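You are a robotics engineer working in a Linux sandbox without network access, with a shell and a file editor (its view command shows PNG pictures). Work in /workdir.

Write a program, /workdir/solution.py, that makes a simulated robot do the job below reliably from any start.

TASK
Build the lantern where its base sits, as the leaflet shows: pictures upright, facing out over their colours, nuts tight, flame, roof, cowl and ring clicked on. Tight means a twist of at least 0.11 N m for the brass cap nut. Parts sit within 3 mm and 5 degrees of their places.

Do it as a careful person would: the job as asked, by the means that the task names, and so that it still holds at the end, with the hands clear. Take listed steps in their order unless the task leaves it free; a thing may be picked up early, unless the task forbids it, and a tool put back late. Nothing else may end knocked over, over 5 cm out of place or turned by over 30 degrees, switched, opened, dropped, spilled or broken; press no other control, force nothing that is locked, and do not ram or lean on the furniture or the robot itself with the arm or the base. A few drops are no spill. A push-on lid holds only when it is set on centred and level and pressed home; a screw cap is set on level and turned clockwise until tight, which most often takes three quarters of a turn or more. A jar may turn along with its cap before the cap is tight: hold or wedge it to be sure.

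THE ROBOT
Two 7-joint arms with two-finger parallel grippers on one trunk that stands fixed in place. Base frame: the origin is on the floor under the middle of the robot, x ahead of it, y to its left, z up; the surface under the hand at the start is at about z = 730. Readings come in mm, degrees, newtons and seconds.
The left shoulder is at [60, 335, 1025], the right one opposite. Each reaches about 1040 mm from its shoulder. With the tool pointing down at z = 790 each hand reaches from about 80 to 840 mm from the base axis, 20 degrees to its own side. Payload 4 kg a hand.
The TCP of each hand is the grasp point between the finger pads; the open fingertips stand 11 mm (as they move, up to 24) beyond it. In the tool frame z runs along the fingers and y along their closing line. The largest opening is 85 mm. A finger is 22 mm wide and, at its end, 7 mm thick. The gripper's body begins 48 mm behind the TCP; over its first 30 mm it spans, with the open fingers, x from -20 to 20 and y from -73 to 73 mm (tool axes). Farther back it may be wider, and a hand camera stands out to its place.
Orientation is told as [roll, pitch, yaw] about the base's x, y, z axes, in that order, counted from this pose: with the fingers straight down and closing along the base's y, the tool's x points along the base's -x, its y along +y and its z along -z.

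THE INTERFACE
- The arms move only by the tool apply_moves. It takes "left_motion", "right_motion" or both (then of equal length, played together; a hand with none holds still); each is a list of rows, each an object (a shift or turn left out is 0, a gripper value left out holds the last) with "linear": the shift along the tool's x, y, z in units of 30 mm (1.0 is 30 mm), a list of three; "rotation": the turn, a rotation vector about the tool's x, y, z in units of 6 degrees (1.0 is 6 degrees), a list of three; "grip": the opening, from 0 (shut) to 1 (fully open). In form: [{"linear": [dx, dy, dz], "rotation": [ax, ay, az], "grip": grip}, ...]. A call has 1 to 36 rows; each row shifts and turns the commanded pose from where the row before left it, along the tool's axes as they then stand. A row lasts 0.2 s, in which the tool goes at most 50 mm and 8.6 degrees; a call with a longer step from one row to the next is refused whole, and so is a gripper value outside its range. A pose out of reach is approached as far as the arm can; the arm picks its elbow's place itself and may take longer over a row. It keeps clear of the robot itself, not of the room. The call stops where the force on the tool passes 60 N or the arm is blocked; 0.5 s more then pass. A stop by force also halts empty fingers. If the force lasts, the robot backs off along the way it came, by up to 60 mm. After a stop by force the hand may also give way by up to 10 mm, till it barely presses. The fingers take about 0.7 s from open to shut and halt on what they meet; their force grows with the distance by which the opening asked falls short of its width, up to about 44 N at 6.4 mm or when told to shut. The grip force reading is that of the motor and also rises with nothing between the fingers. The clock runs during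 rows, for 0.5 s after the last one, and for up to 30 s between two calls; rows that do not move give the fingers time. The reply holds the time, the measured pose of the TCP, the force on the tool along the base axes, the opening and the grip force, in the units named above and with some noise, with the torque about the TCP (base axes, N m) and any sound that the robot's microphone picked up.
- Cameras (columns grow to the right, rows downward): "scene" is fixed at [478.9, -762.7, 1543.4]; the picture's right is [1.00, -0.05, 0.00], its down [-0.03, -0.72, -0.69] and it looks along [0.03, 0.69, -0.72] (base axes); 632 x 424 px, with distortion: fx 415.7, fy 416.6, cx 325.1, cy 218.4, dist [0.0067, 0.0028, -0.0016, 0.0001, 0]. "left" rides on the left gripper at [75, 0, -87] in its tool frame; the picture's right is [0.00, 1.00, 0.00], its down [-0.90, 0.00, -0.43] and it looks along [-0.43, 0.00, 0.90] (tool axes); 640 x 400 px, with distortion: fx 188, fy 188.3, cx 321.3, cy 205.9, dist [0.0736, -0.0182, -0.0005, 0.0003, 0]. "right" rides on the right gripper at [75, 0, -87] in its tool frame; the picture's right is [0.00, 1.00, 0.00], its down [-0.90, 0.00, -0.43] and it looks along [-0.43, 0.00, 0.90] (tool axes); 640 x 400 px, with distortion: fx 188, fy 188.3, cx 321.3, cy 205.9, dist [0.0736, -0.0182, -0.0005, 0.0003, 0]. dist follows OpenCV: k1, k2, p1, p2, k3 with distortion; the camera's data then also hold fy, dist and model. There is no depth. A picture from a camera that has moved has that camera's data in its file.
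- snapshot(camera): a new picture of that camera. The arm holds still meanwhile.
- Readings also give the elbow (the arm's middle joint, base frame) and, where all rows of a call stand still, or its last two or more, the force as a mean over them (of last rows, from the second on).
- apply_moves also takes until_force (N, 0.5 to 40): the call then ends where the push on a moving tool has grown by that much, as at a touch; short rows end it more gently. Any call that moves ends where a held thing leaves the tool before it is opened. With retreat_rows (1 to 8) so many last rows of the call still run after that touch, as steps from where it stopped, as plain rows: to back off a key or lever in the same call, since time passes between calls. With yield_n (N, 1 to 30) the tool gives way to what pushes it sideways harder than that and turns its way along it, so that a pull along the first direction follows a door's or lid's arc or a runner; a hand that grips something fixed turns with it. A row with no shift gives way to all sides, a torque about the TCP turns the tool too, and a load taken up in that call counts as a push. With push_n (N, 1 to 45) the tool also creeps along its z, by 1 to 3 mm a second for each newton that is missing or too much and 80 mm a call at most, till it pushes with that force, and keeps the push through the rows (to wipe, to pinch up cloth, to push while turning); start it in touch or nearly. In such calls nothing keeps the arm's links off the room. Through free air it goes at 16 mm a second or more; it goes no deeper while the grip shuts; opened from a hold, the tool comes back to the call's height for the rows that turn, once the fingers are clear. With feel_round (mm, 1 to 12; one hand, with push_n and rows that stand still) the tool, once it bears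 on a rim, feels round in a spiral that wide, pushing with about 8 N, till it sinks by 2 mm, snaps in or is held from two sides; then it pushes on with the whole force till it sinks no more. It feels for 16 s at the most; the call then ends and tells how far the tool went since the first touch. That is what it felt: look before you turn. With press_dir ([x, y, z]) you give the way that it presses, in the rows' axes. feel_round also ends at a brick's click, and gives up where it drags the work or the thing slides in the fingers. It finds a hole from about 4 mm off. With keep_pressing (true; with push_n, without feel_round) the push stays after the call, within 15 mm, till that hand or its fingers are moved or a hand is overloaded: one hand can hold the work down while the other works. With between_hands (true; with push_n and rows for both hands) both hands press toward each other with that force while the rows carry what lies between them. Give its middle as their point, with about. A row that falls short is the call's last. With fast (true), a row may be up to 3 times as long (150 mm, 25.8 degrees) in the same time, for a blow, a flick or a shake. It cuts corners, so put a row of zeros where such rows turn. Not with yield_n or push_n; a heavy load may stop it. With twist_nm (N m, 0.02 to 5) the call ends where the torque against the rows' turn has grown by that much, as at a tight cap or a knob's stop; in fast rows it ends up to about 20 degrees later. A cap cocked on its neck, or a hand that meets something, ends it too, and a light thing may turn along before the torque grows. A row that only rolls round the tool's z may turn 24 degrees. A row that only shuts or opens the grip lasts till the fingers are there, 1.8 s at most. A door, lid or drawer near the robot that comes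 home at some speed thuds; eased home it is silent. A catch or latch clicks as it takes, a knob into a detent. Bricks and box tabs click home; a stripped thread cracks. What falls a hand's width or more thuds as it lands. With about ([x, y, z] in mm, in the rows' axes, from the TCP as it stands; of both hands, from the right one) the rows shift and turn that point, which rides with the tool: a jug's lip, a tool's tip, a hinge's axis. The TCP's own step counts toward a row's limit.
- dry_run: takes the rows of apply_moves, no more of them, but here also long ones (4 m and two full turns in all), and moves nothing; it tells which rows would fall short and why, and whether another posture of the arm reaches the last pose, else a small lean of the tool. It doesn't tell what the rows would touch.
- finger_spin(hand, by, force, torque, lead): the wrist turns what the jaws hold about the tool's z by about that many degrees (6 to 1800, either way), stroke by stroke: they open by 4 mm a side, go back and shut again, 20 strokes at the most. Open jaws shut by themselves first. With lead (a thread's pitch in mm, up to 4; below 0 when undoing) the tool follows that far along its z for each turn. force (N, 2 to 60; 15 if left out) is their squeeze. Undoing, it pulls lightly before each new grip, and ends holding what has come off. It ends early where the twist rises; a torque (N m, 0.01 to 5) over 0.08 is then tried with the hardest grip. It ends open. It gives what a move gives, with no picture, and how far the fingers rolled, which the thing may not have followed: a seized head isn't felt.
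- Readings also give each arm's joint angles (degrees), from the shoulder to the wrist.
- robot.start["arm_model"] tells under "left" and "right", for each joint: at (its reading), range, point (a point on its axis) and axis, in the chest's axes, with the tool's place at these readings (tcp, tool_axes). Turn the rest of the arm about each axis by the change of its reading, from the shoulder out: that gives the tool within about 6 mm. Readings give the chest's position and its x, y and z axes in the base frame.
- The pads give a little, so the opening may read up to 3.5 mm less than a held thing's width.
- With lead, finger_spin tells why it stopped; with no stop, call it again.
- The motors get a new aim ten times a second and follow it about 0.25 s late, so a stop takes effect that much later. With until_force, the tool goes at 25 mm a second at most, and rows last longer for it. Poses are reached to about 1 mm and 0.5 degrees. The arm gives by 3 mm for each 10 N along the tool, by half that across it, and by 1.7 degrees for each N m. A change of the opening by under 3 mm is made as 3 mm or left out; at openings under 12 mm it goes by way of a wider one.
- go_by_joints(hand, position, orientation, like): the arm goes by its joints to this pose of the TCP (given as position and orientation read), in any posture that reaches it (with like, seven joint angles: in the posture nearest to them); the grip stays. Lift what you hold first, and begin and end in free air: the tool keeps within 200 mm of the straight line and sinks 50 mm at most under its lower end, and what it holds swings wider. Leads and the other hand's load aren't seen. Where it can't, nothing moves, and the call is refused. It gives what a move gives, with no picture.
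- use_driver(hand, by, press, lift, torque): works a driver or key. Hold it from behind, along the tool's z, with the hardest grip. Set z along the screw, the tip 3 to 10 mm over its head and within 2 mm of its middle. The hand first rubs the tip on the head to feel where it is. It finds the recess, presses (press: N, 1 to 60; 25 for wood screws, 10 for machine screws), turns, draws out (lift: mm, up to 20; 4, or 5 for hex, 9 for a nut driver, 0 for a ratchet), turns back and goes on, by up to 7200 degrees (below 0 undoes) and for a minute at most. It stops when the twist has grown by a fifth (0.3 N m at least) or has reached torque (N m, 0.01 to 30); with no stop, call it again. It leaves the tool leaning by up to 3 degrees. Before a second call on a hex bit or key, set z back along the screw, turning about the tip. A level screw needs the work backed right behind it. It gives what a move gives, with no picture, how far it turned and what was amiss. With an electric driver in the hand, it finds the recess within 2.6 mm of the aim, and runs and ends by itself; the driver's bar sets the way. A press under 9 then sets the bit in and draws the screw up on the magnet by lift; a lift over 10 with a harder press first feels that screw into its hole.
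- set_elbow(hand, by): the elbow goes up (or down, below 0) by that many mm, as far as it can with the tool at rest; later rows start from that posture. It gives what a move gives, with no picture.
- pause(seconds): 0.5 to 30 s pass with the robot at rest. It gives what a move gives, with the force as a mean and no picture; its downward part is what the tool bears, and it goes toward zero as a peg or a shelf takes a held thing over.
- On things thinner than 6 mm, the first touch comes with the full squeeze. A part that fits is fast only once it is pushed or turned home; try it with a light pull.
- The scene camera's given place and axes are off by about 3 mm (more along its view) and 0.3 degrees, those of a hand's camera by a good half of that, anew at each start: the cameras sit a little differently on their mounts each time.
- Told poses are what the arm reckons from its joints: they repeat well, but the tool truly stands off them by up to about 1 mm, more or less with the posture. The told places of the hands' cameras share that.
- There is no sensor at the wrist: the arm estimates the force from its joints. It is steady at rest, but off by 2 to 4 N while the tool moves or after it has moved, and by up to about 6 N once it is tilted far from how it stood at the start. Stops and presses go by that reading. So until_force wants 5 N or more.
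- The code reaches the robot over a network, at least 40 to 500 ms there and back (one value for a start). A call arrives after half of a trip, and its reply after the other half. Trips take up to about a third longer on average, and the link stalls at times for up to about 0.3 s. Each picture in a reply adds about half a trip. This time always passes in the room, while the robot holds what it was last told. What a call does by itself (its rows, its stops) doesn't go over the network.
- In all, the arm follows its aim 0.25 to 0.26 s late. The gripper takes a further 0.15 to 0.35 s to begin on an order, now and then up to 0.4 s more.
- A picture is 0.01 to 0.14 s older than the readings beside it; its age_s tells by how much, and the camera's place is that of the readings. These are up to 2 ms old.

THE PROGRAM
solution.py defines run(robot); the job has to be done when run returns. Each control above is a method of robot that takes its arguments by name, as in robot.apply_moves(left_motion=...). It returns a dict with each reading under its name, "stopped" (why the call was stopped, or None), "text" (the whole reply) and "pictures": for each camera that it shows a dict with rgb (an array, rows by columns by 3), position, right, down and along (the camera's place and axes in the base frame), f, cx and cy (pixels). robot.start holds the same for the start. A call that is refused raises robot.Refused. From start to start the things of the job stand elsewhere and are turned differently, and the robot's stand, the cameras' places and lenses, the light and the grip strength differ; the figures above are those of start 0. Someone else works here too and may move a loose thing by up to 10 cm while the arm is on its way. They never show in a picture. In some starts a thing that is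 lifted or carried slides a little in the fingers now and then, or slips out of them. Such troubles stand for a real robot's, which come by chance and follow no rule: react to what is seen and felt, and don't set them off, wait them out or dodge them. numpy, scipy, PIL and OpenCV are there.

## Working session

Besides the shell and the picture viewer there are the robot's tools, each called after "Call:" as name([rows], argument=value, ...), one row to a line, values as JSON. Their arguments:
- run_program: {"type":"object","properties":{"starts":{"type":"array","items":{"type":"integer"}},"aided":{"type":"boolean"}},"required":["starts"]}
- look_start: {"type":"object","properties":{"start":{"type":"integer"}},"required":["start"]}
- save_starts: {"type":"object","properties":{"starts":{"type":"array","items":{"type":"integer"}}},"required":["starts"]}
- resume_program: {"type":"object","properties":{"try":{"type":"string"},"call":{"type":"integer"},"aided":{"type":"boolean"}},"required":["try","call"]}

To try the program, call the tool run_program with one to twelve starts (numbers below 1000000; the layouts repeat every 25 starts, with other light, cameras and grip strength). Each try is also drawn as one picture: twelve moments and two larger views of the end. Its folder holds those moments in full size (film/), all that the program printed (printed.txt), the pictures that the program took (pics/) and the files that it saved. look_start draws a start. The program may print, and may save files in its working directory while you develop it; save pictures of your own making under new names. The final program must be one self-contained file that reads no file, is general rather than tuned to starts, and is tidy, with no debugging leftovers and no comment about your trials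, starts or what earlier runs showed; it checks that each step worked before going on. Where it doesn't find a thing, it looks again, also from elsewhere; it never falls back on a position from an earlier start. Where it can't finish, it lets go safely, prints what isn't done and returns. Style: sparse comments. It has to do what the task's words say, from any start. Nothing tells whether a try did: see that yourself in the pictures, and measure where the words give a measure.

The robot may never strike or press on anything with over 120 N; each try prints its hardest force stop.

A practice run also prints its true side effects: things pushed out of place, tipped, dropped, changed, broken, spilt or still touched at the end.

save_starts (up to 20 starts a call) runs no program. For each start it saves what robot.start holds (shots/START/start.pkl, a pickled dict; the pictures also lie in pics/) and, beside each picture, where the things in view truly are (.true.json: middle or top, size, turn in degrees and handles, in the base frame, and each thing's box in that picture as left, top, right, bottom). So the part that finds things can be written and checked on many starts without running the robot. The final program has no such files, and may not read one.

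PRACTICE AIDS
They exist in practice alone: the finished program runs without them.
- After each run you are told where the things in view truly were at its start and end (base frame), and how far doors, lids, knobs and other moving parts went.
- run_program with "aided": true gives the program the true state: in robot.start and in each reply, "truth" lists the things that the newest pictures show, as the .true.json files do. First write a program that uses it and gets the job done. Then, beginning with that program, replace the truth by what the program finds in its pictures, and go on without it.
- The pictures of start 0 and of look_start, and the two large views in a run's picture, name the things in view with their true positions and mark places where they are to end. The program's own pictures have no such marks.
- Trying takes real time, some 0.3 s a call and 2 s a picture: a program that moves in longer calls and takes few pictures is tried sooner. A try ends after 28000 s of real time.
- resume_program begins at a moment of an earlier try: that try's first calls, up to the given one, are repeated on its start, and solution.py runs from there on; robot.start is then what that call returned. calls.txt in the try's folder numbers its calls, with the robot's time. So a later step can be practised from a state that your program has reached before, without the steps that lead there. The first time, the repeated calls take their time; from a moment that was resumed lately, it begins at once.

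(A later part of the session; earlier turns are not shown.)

```bash
cd /workdir && cat src/e_*.py src/f_*.py
```

```text
# ---------------------------------------------------------------- finding things

PAPER_TINT = (0, 0.07, 0)


def ramp(values, low, high):
    return np.clip((values - low) / (high - low), 0, 1)


def likeness(colour, tint):
    """How much each pixel looks like a colour, from its tint against the board's grey."""
    red, yellow, light = np.moveaxis(tint, -1, 0)
    return {'brass': lambda: ramp(yellow, 0.3, 0.6) * ramp(yellow - 1.3 * red, 0, 0.15),
            'copper': lambda: ramp(red, 0.3, 0.45) * ramp(yellow, 0.1, 0.3) * ramp(1.5 * red - yellow, 0, 0.15),
            'cream': lambda: (2 * ramp(yellow + 0.3 * red + 0.15 * np.clip(light, -0.5, 0.2), 0, 0.2)
                              * ramp(-yellow, -0.55, -0.35)),
            'wood': lambda: ramp(yellow, 0.15, 0.3) * ramp(red, 0.1, 0.2),
            'teal': lambda: ramp(-red, 0.15, 0.4) * ramp(-np.abs(yellow), -0.35, -0.2),
            'blue': lambda: ramp(-yellow, 0.1, 0.35) * ramp(-red, -0.3, -0.1),
            'magenta': lambda: ramp(red, 0.2, 0.5) * ramp(-yellow, 0, 0.25),
            'green': lambda: ramp(-red, 0.05, 0.25) * ramp(yellow, 0.15, 0.35),
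            'orange': lambda: ramp(red, 0.15, 0.35) * ramp(yellow, 0.45, 0.7)}[colour]().astype(np.float32)


def correlate(image, template):
    return cv2.matchTemplate(image, template, cv2.TM_CCORR)


def peak(scores):
    return np.unravel_index(np.argmax(scores), scores.shape)


def find_base(views, height):
    """Rough pose of the base from the four coloured marks round its teal top, or None."""
    step, best = 3.0, (0.4, None)
    grid = plane((300, -650), (1000, 650), step, height)
    around = plane((-84, -84), (84, 84), step, 0)
    for view in views:
        tint, seen = sample(view.tint, view.project(grid)), view.shows(grid)
        if seen.sum() < 2000:
            continue
        tint -= np.median(tint[seen], 0)
        layers = [likeness(colour, tint) * seen for colour in MARKS + ('teal',)]
        for yaw in range(0, 360, 3):
            areas = [(np.abs(local(turn(yaw * Z) @ quarter, around) - 66 * X) < (5, 30, 1)).all(2) for quarter in QUARTERS]
            areas.append(norm(around, axis=2) < 56)
            scores = sum(correlate(layer, np.float32(area / area.sum())) for layer, area in zip(layers, areas)) / 5
            scores *= 1 if view.arm else 0.7
            if scores.max() > best[0]:
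                best = scores.max(), shift(grid[peak(scores)] + (84, 84, 0)) @ turn(yaw * Z)
    return best[1]


class Patch:
    """A view laid flat on a level grid, without the pixels that known things explain."""

    def __init__(self, view, grid, known):
        self.view, self.grid, self.step = view, grid, grid[0, 1, 0] - grid[0, 0, 0]
        pixels = view.project(grid)
        self.tint = sample(view.tint, pixels) - np.float32(view.arm.grey)
        self.valid = np.float32(sample(view.free * (1 - view.silhouette(known, 1)), pixels) > 0.99)
        self.grain = grain(self.tint) * self.valid[..., None]

    def flatten(self, points):
        eye, origin = self.view.eye, self.grid[0, 0]
        flat = eye + (points - eye) * (origin[2] - eye[2]) / np.minimum(points[:, 2:] - eye[2], -1)
        return (flat - origin)[:, :2] / self.step

    def contrast(self, colour, inside, band):
        """For each shift: the colour inside an outline less that round it, and the share of it in sight."""
        layer = likeness(colour, self.tint) * self.valid
        shares = [correlate(self.valid, area / (area.sum() + 1)) for area in (inside, band)]
        means = [correlate(layer, area / (area.sum() + 1)) / (share + 0.02) for area, share in zip((inside, band), shares)]
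        share = np.maximum(shares[0] * shares[1], 0)
        return np.tanh(means[0] - means[1]) * share, share

    def match(self, kind, pose, play):
        """How well the part at this pose explains the patch, for each shift by up to `play` cells."""
        size = np.subtract(self.valid.shape, 2 * play)
        whole, inside = (fill([self.flatten(carry(pose, hull)) - play for hull in shape.hulls], size)
                         for shape in (kind, kind.coloured))
        contrast, share = self.contrast(kind.colour, inside, cv2.dilate(whole, None, iterations=3) - whole)
        points, tangents = visible_edges(self.view, kind, pose)
        cells = self.flatten(carry(pose, points))
        columns, rows = np.clip(np.round(cells - play), 0, size[::-1] - 1).astype(int).T
        template = np.zeros((*size, 2), np.float32)
        template[rows, columns] = doubled(unit(self.flatten(carry(pose, points + tangents)) - cells))
        edges = correlate(self.grain, template) / (norm(template, axis=2).sum() + 15)
        return contrast + 2 * edges * np.sqrt(share), share


def disc(radius, size):
    return np.float32(norm(plane((-size, -size), (size, size), 1, 0), axis=2) <= radius)


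def pooled(results):
    scores, shares = np.sum(results, 0)
    return scores / (shares + 0.25)


class Scene:
    """What is known to stand where."""

    def __init__(self, site):
        self.site = site
        self.jig = [Thing(shape, site) for shape in JIG]
        self.parts = leaflet(site)
        self.depth = BOARD_HIGH[0] + 30

    def known(self, without=None, near=None, within=0):
        things = self.jig + [part for part in self.parts if part is not without and part.pose is not None]
        return [t for t in things if near is None or norm(t.centre - near) < within + t.shape.radius]

    def floor(self, points, grow=0):
        (x, y, _), height = np.moveaxis(local(self.site, points), -1, 0), TABLE
        for top in FLOORS:
            over = (abs(x - top.centre[0]) < top.half[0] + grow) & (abs(y - top.centre[1]) < top.half[1] + grow)
            height = np.where(over, top.centre[2] + top.half[2], height)
        return self.site[2, 3] + height

    def laid(self, kind, attitude, spot, floor=None):
        """Pose of a part with its middle over the spot, lowered till it touches."""
        pose = shift(spot) @ attitude @ shift(-kind.coloured.centre)
        points = carry(pose, kind.points)
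        return shift(np.max((self.floor(points) if floor is None else floor) - points[:, 2]) * Z) @ pose

    def sightings(self, kind, views, count):
        """Spots where the views agree on a blob of the part's colour and size."""
        step, found = 3.0, []
        low, high = self.site[:2, 3] + (-290, -620), self.site[:2, 3] + (260, 500)
        radius = kind.foot / step
        size = int(radius) + 7
        inside, band = disc(0.8 * radius, size), disc(size, size) - disc(1.2 * radius + 1, size)
        for height in TABLE, BOARD:
            grid = plane(low, high, step, self.site[2, 3] + height + min(kind.foot, 12))
            scores = pooled([Patch(view, grid, self.known()).contrast(kind.colour, inside, band) for view in views])
            tops = (scores == cv2.dilate(scores, np.ones((7, 7)))) & (scores > 0.12)
            found += zip(scores[tops], grid[size:-size, size:-size][tops])
        spots = []
        for _, spot in sorted(found, key=lambda sighting: -sighting[0]):
            if all(norm((spot - other)[:2]) > 15 for other in spots):
                spots.append(spot)
        return spots[:count]

    def recognise(self, part, views, spot, thorough=False):
        """Best score and pose for the part lying about at the spot; if thorough, it may lean on something."""
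        kind, step = part.shape, 0.8 if part.shape is NUT else 1.3
        floors = set(self.floor(join(circle(share * kind.radius + 3, spot) for share in (0.5, 1))[0]))
        play = int(max(20, kind.radius - kind.foot) / step)
        stances = list(itertools.product(kind.tilts, floors)) + [(tilt, None) for tilt in range(22, 170, 22) if thorough]
        if norm((spot - part.seat[:3, 3])[:2]) < 10:
            stances += [(0, pose[2, 3]) for pose in (part.seat, part.pose) if pose is not None]
        half = step * (play + int(1.7 * kind.radius / step) + 6)
        known = self.known(part, spot, 250)
        patches = [Patch(view, plane(spot[:2] - half, spot[:2] + half, step, spot[2]), known) for view in views]
        guesses = []
        for tilt, floor in stances:
            tried = []
            for yaw in range(0, 360 if tilt % 180 else 360 // kind.folds, 24 if not floor else 15 if kind.radius < 30 else 8):
                pose = self.laid(kind, turn(yaw * Z) @ turn(tilt * X), spot, floor)
                scores = pooled([patch.match(kind, pose, play) for patch in patches])
                row, column = np.subtract(peak(scores), play)
                tried.append((scores.max(), bool(floor), shift(step * column, step * row, 0) @ pose))
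            guesses += [b for a, b, c in zip(tried[-1:] + tried, tried, tried[1:] + tried) if b[0] >= max(a[0], c[0])]
        results = []
        for _, resting, pose in sorted(guesses, key=lambda guess: -guess[0] - 0.15 * guess[1])[:10 if thorough else 4]:
            for steady in {resting, len(floors) == 1 and not thorough}:
                spread = (3, 3, 0.4, 0.7, 0.7, 10) if steady else (3, 3, 3, 10, 10, 10)
                refined = pose
                for reach in (3, 1.5) if steady else (4, 3, 1.5):
                    refined, support = fit(kind, refined, views, spread, reach, others=known)
                score = pooled([patch.match(kind, refined, 1) for patch in patches]).max()
                overturned = refined[2, 2] < -0.7 and kind in (CUP, BODY)
                corners = carry(refined, kind.corners)
                buried = np.max(self.floor(corners, -2) - corners[:, 2]) > 4 and apart(refined, part.seat)[0] > 8
                results.append((score / 4 + support / 2 + 0.03 * steady - 0.15 * (overturned or buried), refined))
        return max(results, key=lambda result: result[0])

    def clearest(self, views, spot, count):
        probes, known = circle(14, spot, 9)[0], self.known(None, spot, 250)

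        def worth(view):
            unhidden = view.shows(probes) & (sample(view.silhouette(known, 0), view.project(probes)) < 0.5)
            return np.mean(unhidden) ** 2 / norm(view.eye - spot)
        return sorted(views, key=worth)[-count:]

    def discover(self, parts, views):
        """Gives the parts, all of one kind and unplaced, the likeliest poses that the views offer."""
        kind, results = parts[0].shape, []

        def free(spot, poses):
            return all(norm((carry(pose, kind.centre) - spot)[:2]) > kind.radius + 3 for pose in poses)

        for spot in self.sightings(kind, views, len(parts) + 7):
            certain = [pose for score, pose in results if score > 0.6]
            if len(certain) < len(parts) and free(spot, certain):
                results.append(self.recognise(parts[0], self.clearest(views, spot, 3), spot))
        chosen = []
        for score, pose in sorted(results, key=lambda result: -result[0]):
            if score > 0.42 and free(carry(pose, kind.centre), chosen):
                chosen.append(pose)
        for part, pose in zip(parts, chosen):
            part.pose = pose
            self.depth = max(self.depth, local(self.site, part.centre)[0] + kind.radius + 20)

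    def sort_panels(self, views):
        """Tells by their colours which panel stands in which rack and which way it faces, and whether that is plain."""
        panels = [part for part in self.parts if part.mark]
        screens = [Thing(PANEL, rack) for rack in RACKS]
        face = carry(turn(90 * X), plane((-42, 24), (42, 112), 4, -1.8).reshape(-1, 3))
        evidence = {}
        for (index, rack), flip in itertools.product(enumerate(RACKS), QUARTERS[::2]):
            points, tints = carry(self.site @ rack @ flip, face), [np.zeros((200, 3))]
            for view in views:
                eye, flat = local(self.site, view.eye), local(self.site, points)
                if unit(local(rack @ flip, eye) - PANEL.centre)[1] > 0.2:
                    shown = view.shows(points) & ~np.any([screen.hides(eye, flat, -0.1) for screen in screens], 0)
                    tints.append(sample(view.tint, view.project(points))[shown] - view.arm.grey - PAPER_TINT)
            for panel in panels:
                amount = likeness(panel.mark, np.vstack(tints)).mean()
                if amount >= evidence.get((panel, index), (0,))[0]:
                    evidence[panel, index] = amount, self.site @ rack @ flip
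        order = max(itertools.permutations(range(4)), key=lambda order: sum(evidence[k][0] for k in zip(panels, order)))
        for panel, index in zip(panels, order):
            amount, panel.pose = evidence[panel, index]
            panel.certain = amount > 0.012
        return all(panel.certain for panel in panels)

    def anchor(self, view, mates, screens):
        """Takes the arm's small error out of a view, by the base, its rods and the mates."""
        screens = [thing for thing in screens if thing.shape is not BASE]
        edges = []
        for (points, tangents), response in (BASE_BORDERS, ridges), (BASE_EDGES, steps):
            shown = unscreened(view, carry(self.site, points), screens)
            edges.append((self.site, points[shown], tangents[shown], response))
        for thing in mates + [thing for thing in self.jig if thing.shape in RODS]:
            others = [screen for screen in screens if screen is not thing]
            edges.append((thing.pose, *visible_edges(view, thing.shape, thing.pose, others), steps))
        tracks = [(view, carry(pose, points), tangents @ pose[:3, :3].T, response, view.scale(carry(pose, points.mean(0))),
                   lambda values, points: view.project(points - values))
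                  for pose, points, tangents, response in edges if len(points) > 5]
        view.offset = solve_edges(tracks, [0.6] * 3, [2.5, 2, 1.5, 1, 1], 60)[0]


# ---------------------------------------------------------------- an arm

UPPER_ARM, FOREARM, WRIST = 420.8, 314.4, 309.5


class Mishap(Exception):
    """A step went wrong in a way that another try may mend."""


class Slipped(Mishap):
    """The held part has left the fingers."""


class NoWay(Mishap):
    """Things stand in every path to a pose."""


class Lost(Exception):
    """The job cannot be finished."""


def tool_pose(position, yaw, lean=0):
    """Fingers down with the camera looking along `yaw`; a positive lean brings the camera on top."""
    return shift(position) @ turn(yaw * Z) @ turn(lean * Y) @ DOWN


def raised(pose, height):
    return shift(height * Z) @ pose


def withdrawn(tool, distance):
    """The tool pose moved up as steeply as the plane of its pads allows."""
    return shift(distance * unit(Z - tool[2, 1] * tool[:3, 1])) @ tool


def straight(a, b, step):
    """Poses from a, left out, to b."""
    count = max(1, int(np.ceil(np.divide(apart(a, b), (step, 8.4)).max())))
    move, spin = b[:3, 3] - a[:3, 3], rotation_vector(inverse(a) @ b)
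    return [shift(move * k / count) @ a @ turn(spin * k / count) for k in range(1, count + 1)]


def rows_through(poses):
    return [{'linear': list(local(a, b[:3, 3]) / 30), 'rotation': list(rotation_vector(inverse(a) @ b) / 6)}
            for a, b in zip(poses, poses[1:])]


class Arm:
    def __init__(self, robot, side):
        self.robot, self.side, self.reply = robot, side, robot.start
        in_chest = self.reply['arm_model'][side]['point'][1]
        self.shoulder = np.dot(in_chest, self.reply['chest axes']) + self.reply['chest position']
        self.sign = np.sign(in_chest[1])
        self.bias, self.mount, self.grey = np.zeros(3), np.eye(4), np.zeros(3)
        self.aim = self.pose
        self.part = self.hold = self.width = None
        self.sounds = ''

    @property
    def pose(self):
        pose = shift(self.reply[self.side + '_position'] + self.bias)
        pose[:3, :3] = Rotation.from_euler('xyz', self.reply[self.side + '_orientation'], degrees=True).as_matrix()
        return pose @ DOWN

    @property
    def gap(self):
        return float(np.clip(self.reply[self.side + '_finger_gap'], 0, FULL_GAP))

    @property
    def force(self):
        return np.array(self.reply[self.side + '_contact_force'])

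    @property
    def hand(self):
        return Thing(hand_shape(round(self.gap)), self.pose)

    @property
    def rest(self):
        return tool_pose(self.shoulder + (390, 190 * self.sign, -25), 180)

    @property
    def tangled(self):
        """Whether the shoulder or the wrist has flipped out of the posture that all plans count on."""
        joints = self.reply[self.side + '_joint angles']
        return joints[1] < 0 or abs(joints[2]) > 110 or abs(joints[4]) > 100

    def wrist(self, pose):
        return pose[..., :3, 3] - WRIST * pose[..., :3, 2]

    def elbow(self, pose):
        way = self.wrist(pose) - self.shoulder
        stretch = norm(way, axis=-1, keepdims=True)
        along, share = way / stretch, np.minimum((UPPER_ARM ** 2 - FOREARM ** 2 + stretch ** 2) / (2 * stretch), UPPER_ARM)
        return self.shoulder + share * along + np.sqrt(UPPER_ARM ** 2 - share ** 2) * unit(Z - along * along[..., 2:])

    def bones(self, pose):
        joints = [self.shoulder, self.elbow(pose), self.wrist(pose), carry(pose, -160 * Z)]
        return join(outline(joints, 40))[0]

    def posture(self, pose):
        """Stretch of the arm, bend of the wrist and roll of the hand, with the elbow up."""
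        wrist = self.wrist(pose)
        forearm = unit(wrist - self.elbow(pose))
        x, y, z = np.einsum('...i,...ij->j...', forearm, pose[..., :3, :3])
        downward = np.sign(forearm[..., 2] * z - pose[..., 2, 2])
        return norm(wrist - self.shoulder, axis=-1), np.degrees(np.arccos(z)), bearing(downward * np.array([x, y]))

    def strain(self, pose):
        """Small in mid-range, 1 at the limit of the arm's joints."""
        stretch, bend, roll = self.posture(pose)
        return np.abs([(stretch - 515) / 216, (bend - 66) / 45, roll / 156]).max(0) ** 8

    def eased(self, pose):
        """The pose, leaning towards the shoulder as far as it must to be in reach."""
        for _ in range(25):
            stretch, bend, _ = self.posture(pose)
            if stretch < 731 and bend < 112:
                break
            pose = pose @ turn(2 * unit(swing(Z, local(pose, 2 * pose[:3, 3] - self.shoulder))))
        return pose

    def aloft(self, pose):
        """The pose, moved to a height where the arm may change its posture."""
        return self.eased(raised(pose, max(self.shoulder[2] + 45 - pose[2, 3], 0)))

    def sweep(self, a, b):
        """Poses from a, left out, to b, rolling the way that the wrist can."""
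        ends = []
        for pose in a, b:
            lean = swing(-Z, pose[:3, 2])
            yaw = bearing(-(turn(-lean) @ pose)[:3, 0])
            expected = self.posture(pose)[2] + bearing(self.wrist(pose) - self.shoulder) + 180
            ends.append(np.r_[pose[:3, 3], lean, expected + (yaw - expected + 180) % 360 - 180])
        change = ends[1] - ends[0]
        count = int(max(norm(change[:3]) / 34, (norm(change[3:6]) + abs(change[6])) / 8.3)) + 1
        return [self.eased(shift(v[:3]) @ turn(v[3:6]) @ turn(v[6] * Z) @ DOWN)
                for v in np.linspace(*ends, count + 1)[1:]]

    def call(self, control, **arguments):
        try:
            self.reply = getattr(self.robot, control)(**arguments)
        except self.robot.Refused as refusal:
            raise Mishap(f'the robot refused a move: {refusal}')
        stopped = self.reply['stopped'] or ''
        self.sounds += ''.join(row for row in self.reply['text'].splitlines() if row.startswith('heard'))
        if stopped or control != 'apply_moves':
            self.aim = self.pose
        if self.part:
            self.part.pose = self.pose @ self.hold
            if 'left the tool' in stopped or self.gap < 0.5 * self.width:
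                part, self.part, self.aim = self.part, None, self.pose
                raise Slipped(f'the {part.name} slipped out')
        return stopped

    def send(self, rows, **options):
        return self.call('apply_moves', **{self.side + '_motion': rows}, **options)

    def manages(self, poses):
        rows = rows_through([self.aim] + poses[:-1:1 + len(poses) // 35] + poses[-1:])
        return 'fall short' not in self.robot.dry_run(**{self.side + '_motion': rows})['text']

    def follow(self, poses, gap=None, step=36.0, slack=18, **options):
        """Moves through the poses, setting the gap after the first; tells whether one of the options stopped it."""
        legs = [straight(a, b, step) for a, b in zip([self.aim] + poses, poses)]
        path = sum(legs, [])
        rows = rows_through([self.aim] + path)
        if gap is not None:
            rows[len(legs[0])]['grip'] = min(gap / FULL_GAP, 1.0)
        for first in range(0, len(rows), 36):
            stopped, end = self.send(rows[first:first + 36], **options), path[first:first + 36][-1]
            if stopped and options:
                return True
            if stopped or np.greater(apart(self.pose, end), (slack, 8)).any():
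                self.aim = self.pose
                raise Mishap(f'the {self.side} arm was held up')
            self.aim = end
        return False

    def feel(self, pose, step, force=7):
        """Goes straight to the pose unless something bears against the hand; tells whether it got there."""
        for _ in range(20):
            before = self.pose
            if not self.follow([pose], step=step, until_force=force):
                return True
            if apart(before, self.pose)[0] < 1.2:
                break
            step = min(step, 1.5) if apart(self.pose, pose)[0] < 30 else step
        return False

    def approach(self, pose, point=20 * Z):
        """Feels down to the pose; its last short steps average out the scatter of a point that rides with the hand."""
        self.aim = self.pose
        if not self.feel(withdrawn(pose, 4.5), 5):
            return False
        for count, height in enumerate((4.5, 3, 1.5), 1):
            miss = carry(withdrawn(pose, height), point) - carry(self.pose, point)
            if miss[2] < -2.5:
                return False
            self.follow([shift(miss / count) @ withdrawn(self.aim, -1.5)] * 2)
        self.aim = pose
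        return True

    def feel_round(self):
        self.send([{}] * 2, push_n=8, press_dir=list(-self.pose[2, :3]), feel_round=3)
        self.aim = self.pose

    def bear_down(self):
        """Presses harder and harder, giving way sideways, till something snaps."""
        start, idle = self.pose, self.force
        while 'snap' not in self.sounds and self.force[2] < 50 and self.pose[2, 3] > start[2, 3] - 8:
            self.follow([shift(*0.2 * (self.force - idle)[:2], -3) @ self.aim] * 2, step=1.5, slack=70)
        self.follow([self.pose], step=8)

    def come_to_rest(self):
        for _ in range(5):
            before = self.pose
            self.send([{}])
            if apart(before, self.pose)[0] < 0.4:
                break

    def set_gap(self, gap):
        self.send([{'grip': min(gap / FULL_GAP, 1.0)}])

    def unfold(self, pose):
        """Goes to the pose by its joints, and ends with the elbow up."""
        heading, roll = bearing(self.wrist(pose) - self.shoulder), self.posture(pose)[2]
        self.call('go_by_joints', hand=self.side, position=list(pose[:3, 3] - self.bias),
                  orientation=list(Rotation.from_matrix((pose @ DOWN)[:3, :3]).as_euler('xyz', degrees=True)),
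                  like=[-heading * self.sign, 30, 0, 80, 0, 70, -roll * self.sign])

    def look(self):
        return View(self.robot.snapshot(camera=self.side)['pictures'][self.side], self)
```

```bash
cd /workdir && cat src/g_*.py
```

```text
# ---------------------------------------------------------------- planning

ROOMY, GRAZING = 14.0, -0.5
SLIDE = 15.0
BOARD_RIM = join(outline([(x, y, BOARD) for x, y in [BOARD_LOW, (BOARD_LOW[0], BOARD_HIGH[1]), BOARD_HIGH,
                                                     (BOARD_HIGH[0], BOARD_LOW[1]), BOARD_LOW]], 5))[0]
LEAFLET_ZONE = carry(turn(-68 * Y), plane((0, -400), (320, 400), 16, 0).reshape(-1, 3)) + TABLE * Z


class Space:
    """Tells how much room a shape has among things."""

    def __init__(self, scene, things):
        self.scene, self.things = scene, things
        self.points = np.vstack([carry(thing.pose, thing.shape.points) for thing in things]
                                + [carry(scene.site, BOARD_RIM), carry(scene.site, LEAFLET_ZONE + scene.depth * X)])

    def room(self, shape, pose, over_floor=0):
        points = coordinates(pose, self.points)
        near = points[:, (np.abs(points - shape.centre[:, None]) < shape.half[:, None] + 25).all(0)].T
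        corners = carry(pose, shape.corners)
        return min(shape.distance(near).min() if len(near) else 25, 25,
                   np.min(corners[:, 2] - self.scene.floor(corners)) + over_floor)

    def passage(self, gap, poses):
        """Least room for a hand on its way out into the open; its fingertips may come close to the floor."""
        least = np.inf
        for pose in poses:
            room = self.room(hand_shape(round(gap)), pose, 5)
            least = min(least, room)
            if not GRAZING <= room < 25:
                break
        return least

    def route(self, arm, goal, gap):
        """A path that rises, crosses and sinks to the goal with room to spare; the gap changes while it crosses."""
        def least_room(poses, gaps, enough, sag=0):
            riders = [(hand_shape(g), np.eye(4), 0) for g in set(np.round(gaps))]
            riders += [(arm.part.shape, arm.hold, sag * min(arm.part.shape.half[2] / 30, 1))] if arm.part else []
            least = np.inf
            for a, b in zip(poses, poses[1:]):
                for pose in straight(a, b, 16):
                    least = min([least] + [self.room(shape, raised(pose @ at, -low)) for shape, at, low in riders])
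                    if least < enough:
                        return least
            return least

        start, best = arm.aim, (0.5, None)
        heights = np.array([start[2, 3], goal[2, 3]])
        for pull, extra in itertools.product((0, 120), (None, 0, 25, 50, 80, 110, 150, 190, 240)):
            lifts = (0, 0) if extra is None else heights.max() + extra - heights
            first, last = (arm.eased(raised(pose, lift)) for pose, lift in zip((start, goal), lifts))
            across = arm.sweep(first, last)
            if pull:
                middle = shift(-pull * X) @ across[len(across) // 2]
                across = arm.sweep(first, middle) + arm.sweep(middle, last)
            room = least_room([first] + across, (arm.gap, gap), best[0], SLIDE)
            climbs = [([start, first], [arm.gap]), ([goal, last], [gap])]
            if room > best[0] and all(least_room(*climb, GRAZING) > GRAZING for climb in climbs):
                waiting = [last] * (6 - len(across)) if abs(gap - arm.gap) > 3 else []
                best = room, [first] + across + waiting + [goal, goal]
                if room >= ROOMY:
                    break
        if best[1] is None:
            raise NoWay(f'the {arm.side} hand has no clear way')
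        return best[1]

    def viewpoints(self, arm, targets, through, distance, slant, unlike=(), bother=lambda pose: 0):
        """Poses, the best first, from which the camera sees the targets at about this slant and unlike other lines."""
        middle, queue = np.mean(targets, 0), []
        for yaw, lean, inward, far in itertools.product(range(0, 360, 30), (-20, 0, 20, 40, 60, 75), (2, 22),
                                                        (1, 1.3, 1.7, 2.3)):
            pose = tool_pose(0 * Z, yaw, lean)
            sight = carry(pose @ turn(-inward * Y), Z)
            pose = shift(middle - far * distance * sight - carry(pose, CAMERA_AT)) @ pose
            if arm.strain(pose) < 1:
                cost = arm.strain(pose) + 3 * far + abs(angle(sight, -Z) - slant) / 20 + apart(arm.aim, pose)[1] / 120
                cost += bother(pose) + sum(3 * (sight @ unit(other)) ** 4 for other in unlike)
                heapq.heappush(queue, (cost, len(queue), False, pose))
        screens = [thing for thing in self.things if thing not in through]
        while queue and queue[0][0] < np.inf:
            cost, index, checked, pose = heapq.heappop(queue)
            if checked:
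                yield pose
            elif self.room(hand_shape(FULL_GAP), pose) > ROOMY + 4:
                hidden = np.any([screen.hides(carry(pose, CAMERA_AT), targets, 0) for screen in screens], 0)
                heapq.heappush(queue, (cost + 8 * hidden.mean(), index, True, pose))


@functools.lru_cache(None)
def attitude_on(pinch, stance, pitch):
    return pinch.stances[stance] @ tool_pose(np.mean(pinch.span) * Z, 0, pitch)


@functools.lru_cache(None)
def grips(kind, pinch, stance, pitch):
    """Tool poses on the part that leave the fingers free to shut, the longest line of contact first."""
    attitude = attitude_on(pinch, stance, pitch)
    across, depth, _ = plane((-21, -15), (21, 27), 1.4, 0).reshape(-1, 3).T[..., None]
    tip = fingertip(pinch.width)
    x, _, z = np.outer(attitude[2, :3], spaced(*pinch.span, 1) - np.mean(pinch.span))
    margins = np.minimum(11 - np.abs(x - across), 16 - np.abs(depth - z - 16))
    worth = np.sum(0.7 * ramp(margins, 0, 4) + 0.3 * ramp(margins, 4, 9), 1)
    order = np.argsort(-worth)[:np.sum(worth > 3)]
    across, depth, worth = across[order], depth[order], worth[order]
    x, y, z = local(attitude, kind.points).T
    beside = np.abs(np.abs(y) - pinch.width / 2 - 12.2) < 10
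    fouled = ((np.abs(x[beside] - across) < 13) & (z[beside] < depth + 2)).any(1)
    fouled |= ((np.abs(x - across) < 20) & (z < depth - tip - 44)).any(1)
    poses = np.tile(attitude, (len(worth), 1, 1))
    poses[:, :3, 3] = carry(attitude, np.c_[across, 0 * across, depth - tip])
    return poses[~fouled], worth[~fouled]


def cramp(room):
    return np.inf if room < GRAZING else (max(6 - room, 0) / 3) ** 2 + 3 * (room < 1)


def backed(pose, distance):
    return pose @ shift(-distance * Z)


def effort(arm, tools, lift):
    """Cost of working at tool poses and leaving them, endless where the arm cannot."""
    strain = arm.strain(np.array([tools, raised(tools, lift)])).max(0)
    lean, crossing = np.arccos(np.clip(-tools[..., 2, 2], -1, 1)), np.maximum(-arm.sign * arm.wrist(tools)[..., 1], 0)
    return np.where(strain < 1, strain + 0.9 * lean ** 2 + 3 * tools[..., 2, 1] ** 2 + crossing / 150, np.inf)


class Transfer:
    """One way to take a part and bring it to a goal."""

    def __init__(self, arm, grip, width, cost):
        self.arm, self.grip, self.width, self.cost = arm, grip, width, cost
        self.opening = self.goal = None


def possible_grips(scene, arms, part, pinch, step, clear):
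    """Grips whose fingertips keep off the floor here and, as `clear` tells, off what lies under the goal."""
    tip = fingertip(pinch.width)
    tips = np.transpose([(x, side * (pinch.width / 2 + out), tip - back, 1) for x in (-11, 11) for side in (-1, 1)
                         for out, back in [(0, 0), (12, 0), (18, 8)]])
    for stance, pitch in itertools.product(range(len(pinch.stances)), range(-180, 180, step)):
        roughs = backed(part.pose @ pinch.spins @ attitude_on(pinch, stance, pitch), 15)
        handy = (np.abs(roughs[:, 2, 1]) < 0.55) & (roughs[:, 2, 2] < -0.4)
        able = np.transpose([handy & (arm.strain(roughs) < 2) for arm in arms])
        for k in np.flatnonzero(able.any(1)):
            poses, worth = grips(part.shape, pinch, stance, pitch)
            on_part = np.swapaxes(pinch.spins[k] @ poses @ tips, 1, 2)[..., :3]
            corners, approach = carry(part.pose, on_part), roughs[k, :3, 2] @ part.pose[:3, :3]
            room = np.minimum(corners[..., 2] - scene.floor(corners, 2), clear(on_part, approach))
            for index, side in itertools.product(np.flatnonzero(room.min(1) > pinch.clearance)[:1], np.flatnonzero(able[k])):
                grip, lever = pinch.spins[k] @ poses[index], norm(pinch.stances[stance][:2, 3])
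                cost = pinch.cost + 12 / worth[index] + lever / 25 + effort(arms[side], part.pose @ grip, 25)
                cost += sum(np.less(apart(part.pose @ grip, tool), 30).all() for tool in part.tried)
                yield Transfer(arms[side], grip, pinch.width, cost)


def plan_transfer(arms, part, goals, space, sunk=0, entry=0, step=9):
    """The easiest transfer of the part to one of the goals, lowered by `entry` to end `sunk` deep; or None."""
    upright = goals[0][2, 2] > 0.9

    def clear_at_goal(points, approach):
        if upright:
            return points[..., 2] - sunk
        up = goals[np.argmin(goals[:, 2, :3] @ approach), 2, :3]
        return points @ up - np.min(part.shape.corners @ up) - sunk

    best, goals = None, np.array(goals)
    pinches = [part.shape.pinch] if part.pose[2, 2] > 0.7 else part.shape.pinches_lying
    transfers = [way for pinch in pinches for way in possible_grips(space.scene, arms, part, pinch, step, clear_at_goal)]
    for transfer in sorted(transfers, key=lambda option: option.cost):
        arm, tool, bound = transfer.arm, part.pose @ transfer.grip, best.cost if best else 12
        if transfer.cost >= bound:
            break
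        ends = goals @ transfer.grip
        level = np.flatnonzero((ends[:, 2, 2] < -0.4) & (np.abs(ends[:, 2, 1]) < np.abs(ends[:, 2, 1]).min() + 0.05))
        rolls = np.abs(arm.posture(ends[level])[2] - arm.posture(tool)[2])
        options = sorted(zip(effort(arm, ends[level], entry + 15) + rolls / 500, level))
        if not options or transfer.cost + options[0][0] >= bound or space.passage(transfer.width + 8, [tool]) < GRAZING:
            continue
        way = [arm.eased(withdrawn(tool, distance)) for distance in (0, 12, 28, 45)]
        way += [arm.eased(raised(way[-1], height)) for height in range(16, 130, 16)]
        cramped, transfer.opening = min((cramp(space.passage(transfer.width + spare, way)) + cost, transfer.width + spare)
                                        for spare, cost in [(18, 0), (8, 0.5)])
        transfer.cost, taking = bound, transfer.cost + cramped
        for cost, k in options:
            if taking + cost < transfer.cost:
                way = [raised(ends[k], height) for height in np.arange(0, entry + 130, 14)]
                cost += taking + cramp(space.passage(transfer.width + 10, way)) / 4
                if cost < transfer.cost:
                    transfer.cost, transfer.goal, best = cost, goals[k], transfer
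    if step > 3 and not (best and best.cost < 5):
        return plan_transfer(arms, part, goals, space, sunk, entry, 3)
    return best


def free_spots(space, near):
    """The most open places on either half of the board, away from tall things above all."""
    spots = []
    for side in -1, 1:
        grid = carry(space.scene.site, plane((BOARD_LOW[0] + 55, 0), (30, 320), 12, BOARD).reshape(-1, 3) * (1, side, 1))
        offsets = space.points[space.points[:, 2] > grid[0, 2] + 2][::6] - grid[:, None]
        gaps = norm(offsets[..., :2], axis=2)
        worth = (4 * np.minimum(gaps.min(1), 60) + np.minimum((gaps - offsets[..., 2]).min(1), 75)
                 - norm(grid - near, axis=1) / 20)
        for _ in range(2):
            index = np.argmax(worth)
            if gaps[index].min() > 38:
                spots.append((worth[index], grid[index]))
            worth[norm(grid - grid[index], axis=1) < 60] = -np.inf
    return [spot for _, spot in sorted(spots, key=lambda spot: -spot[0])]


def plan_detour(arms, part, space):
    """A transfer to an open place: upright if that is easy, or else lying crosswise, which is easy to stand up."""
    kind, spots, best = part.shape, free_spots(space, part.centre), None
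    upright = [turn(yaw * Z) for yaw in range(0, 360, 30)]
    crosswise = [turn(yaw * Z) @ turn(tilt * X) @ repeat for yaw in (-25, 0, 25, 155, 180, 205)
                 for tilt in kind.tilts[1:2] for repeat in kind.repeats]
    elsewhere = [spot for spot in spots if norm(spot - part.centre) > 45][:1 if part.detours else None]
    for attitudes, places, drop, bother in [(upright, spots, 0, 0), (upright, spots, 3.5, 1.2),
                                            (crosswise, elsewhere, 1.5, 4.5 + 2 * part.detours)]:
        if attitudes and places and not (best and best.cost < bother + 1):
            poses = [space.scene.laid(kind, attitude, places[0]) for attitude in attitudes]
            goals = [shift(place - places[0] + drop * Z) @ pose for place in places for pose in poses]
            if transfer := plan_transfer(arms, part, goals, space, -drop):
                transfer.cost += bother
                best = best if best and best.cost < transfer.cost else transfer
    return best
```

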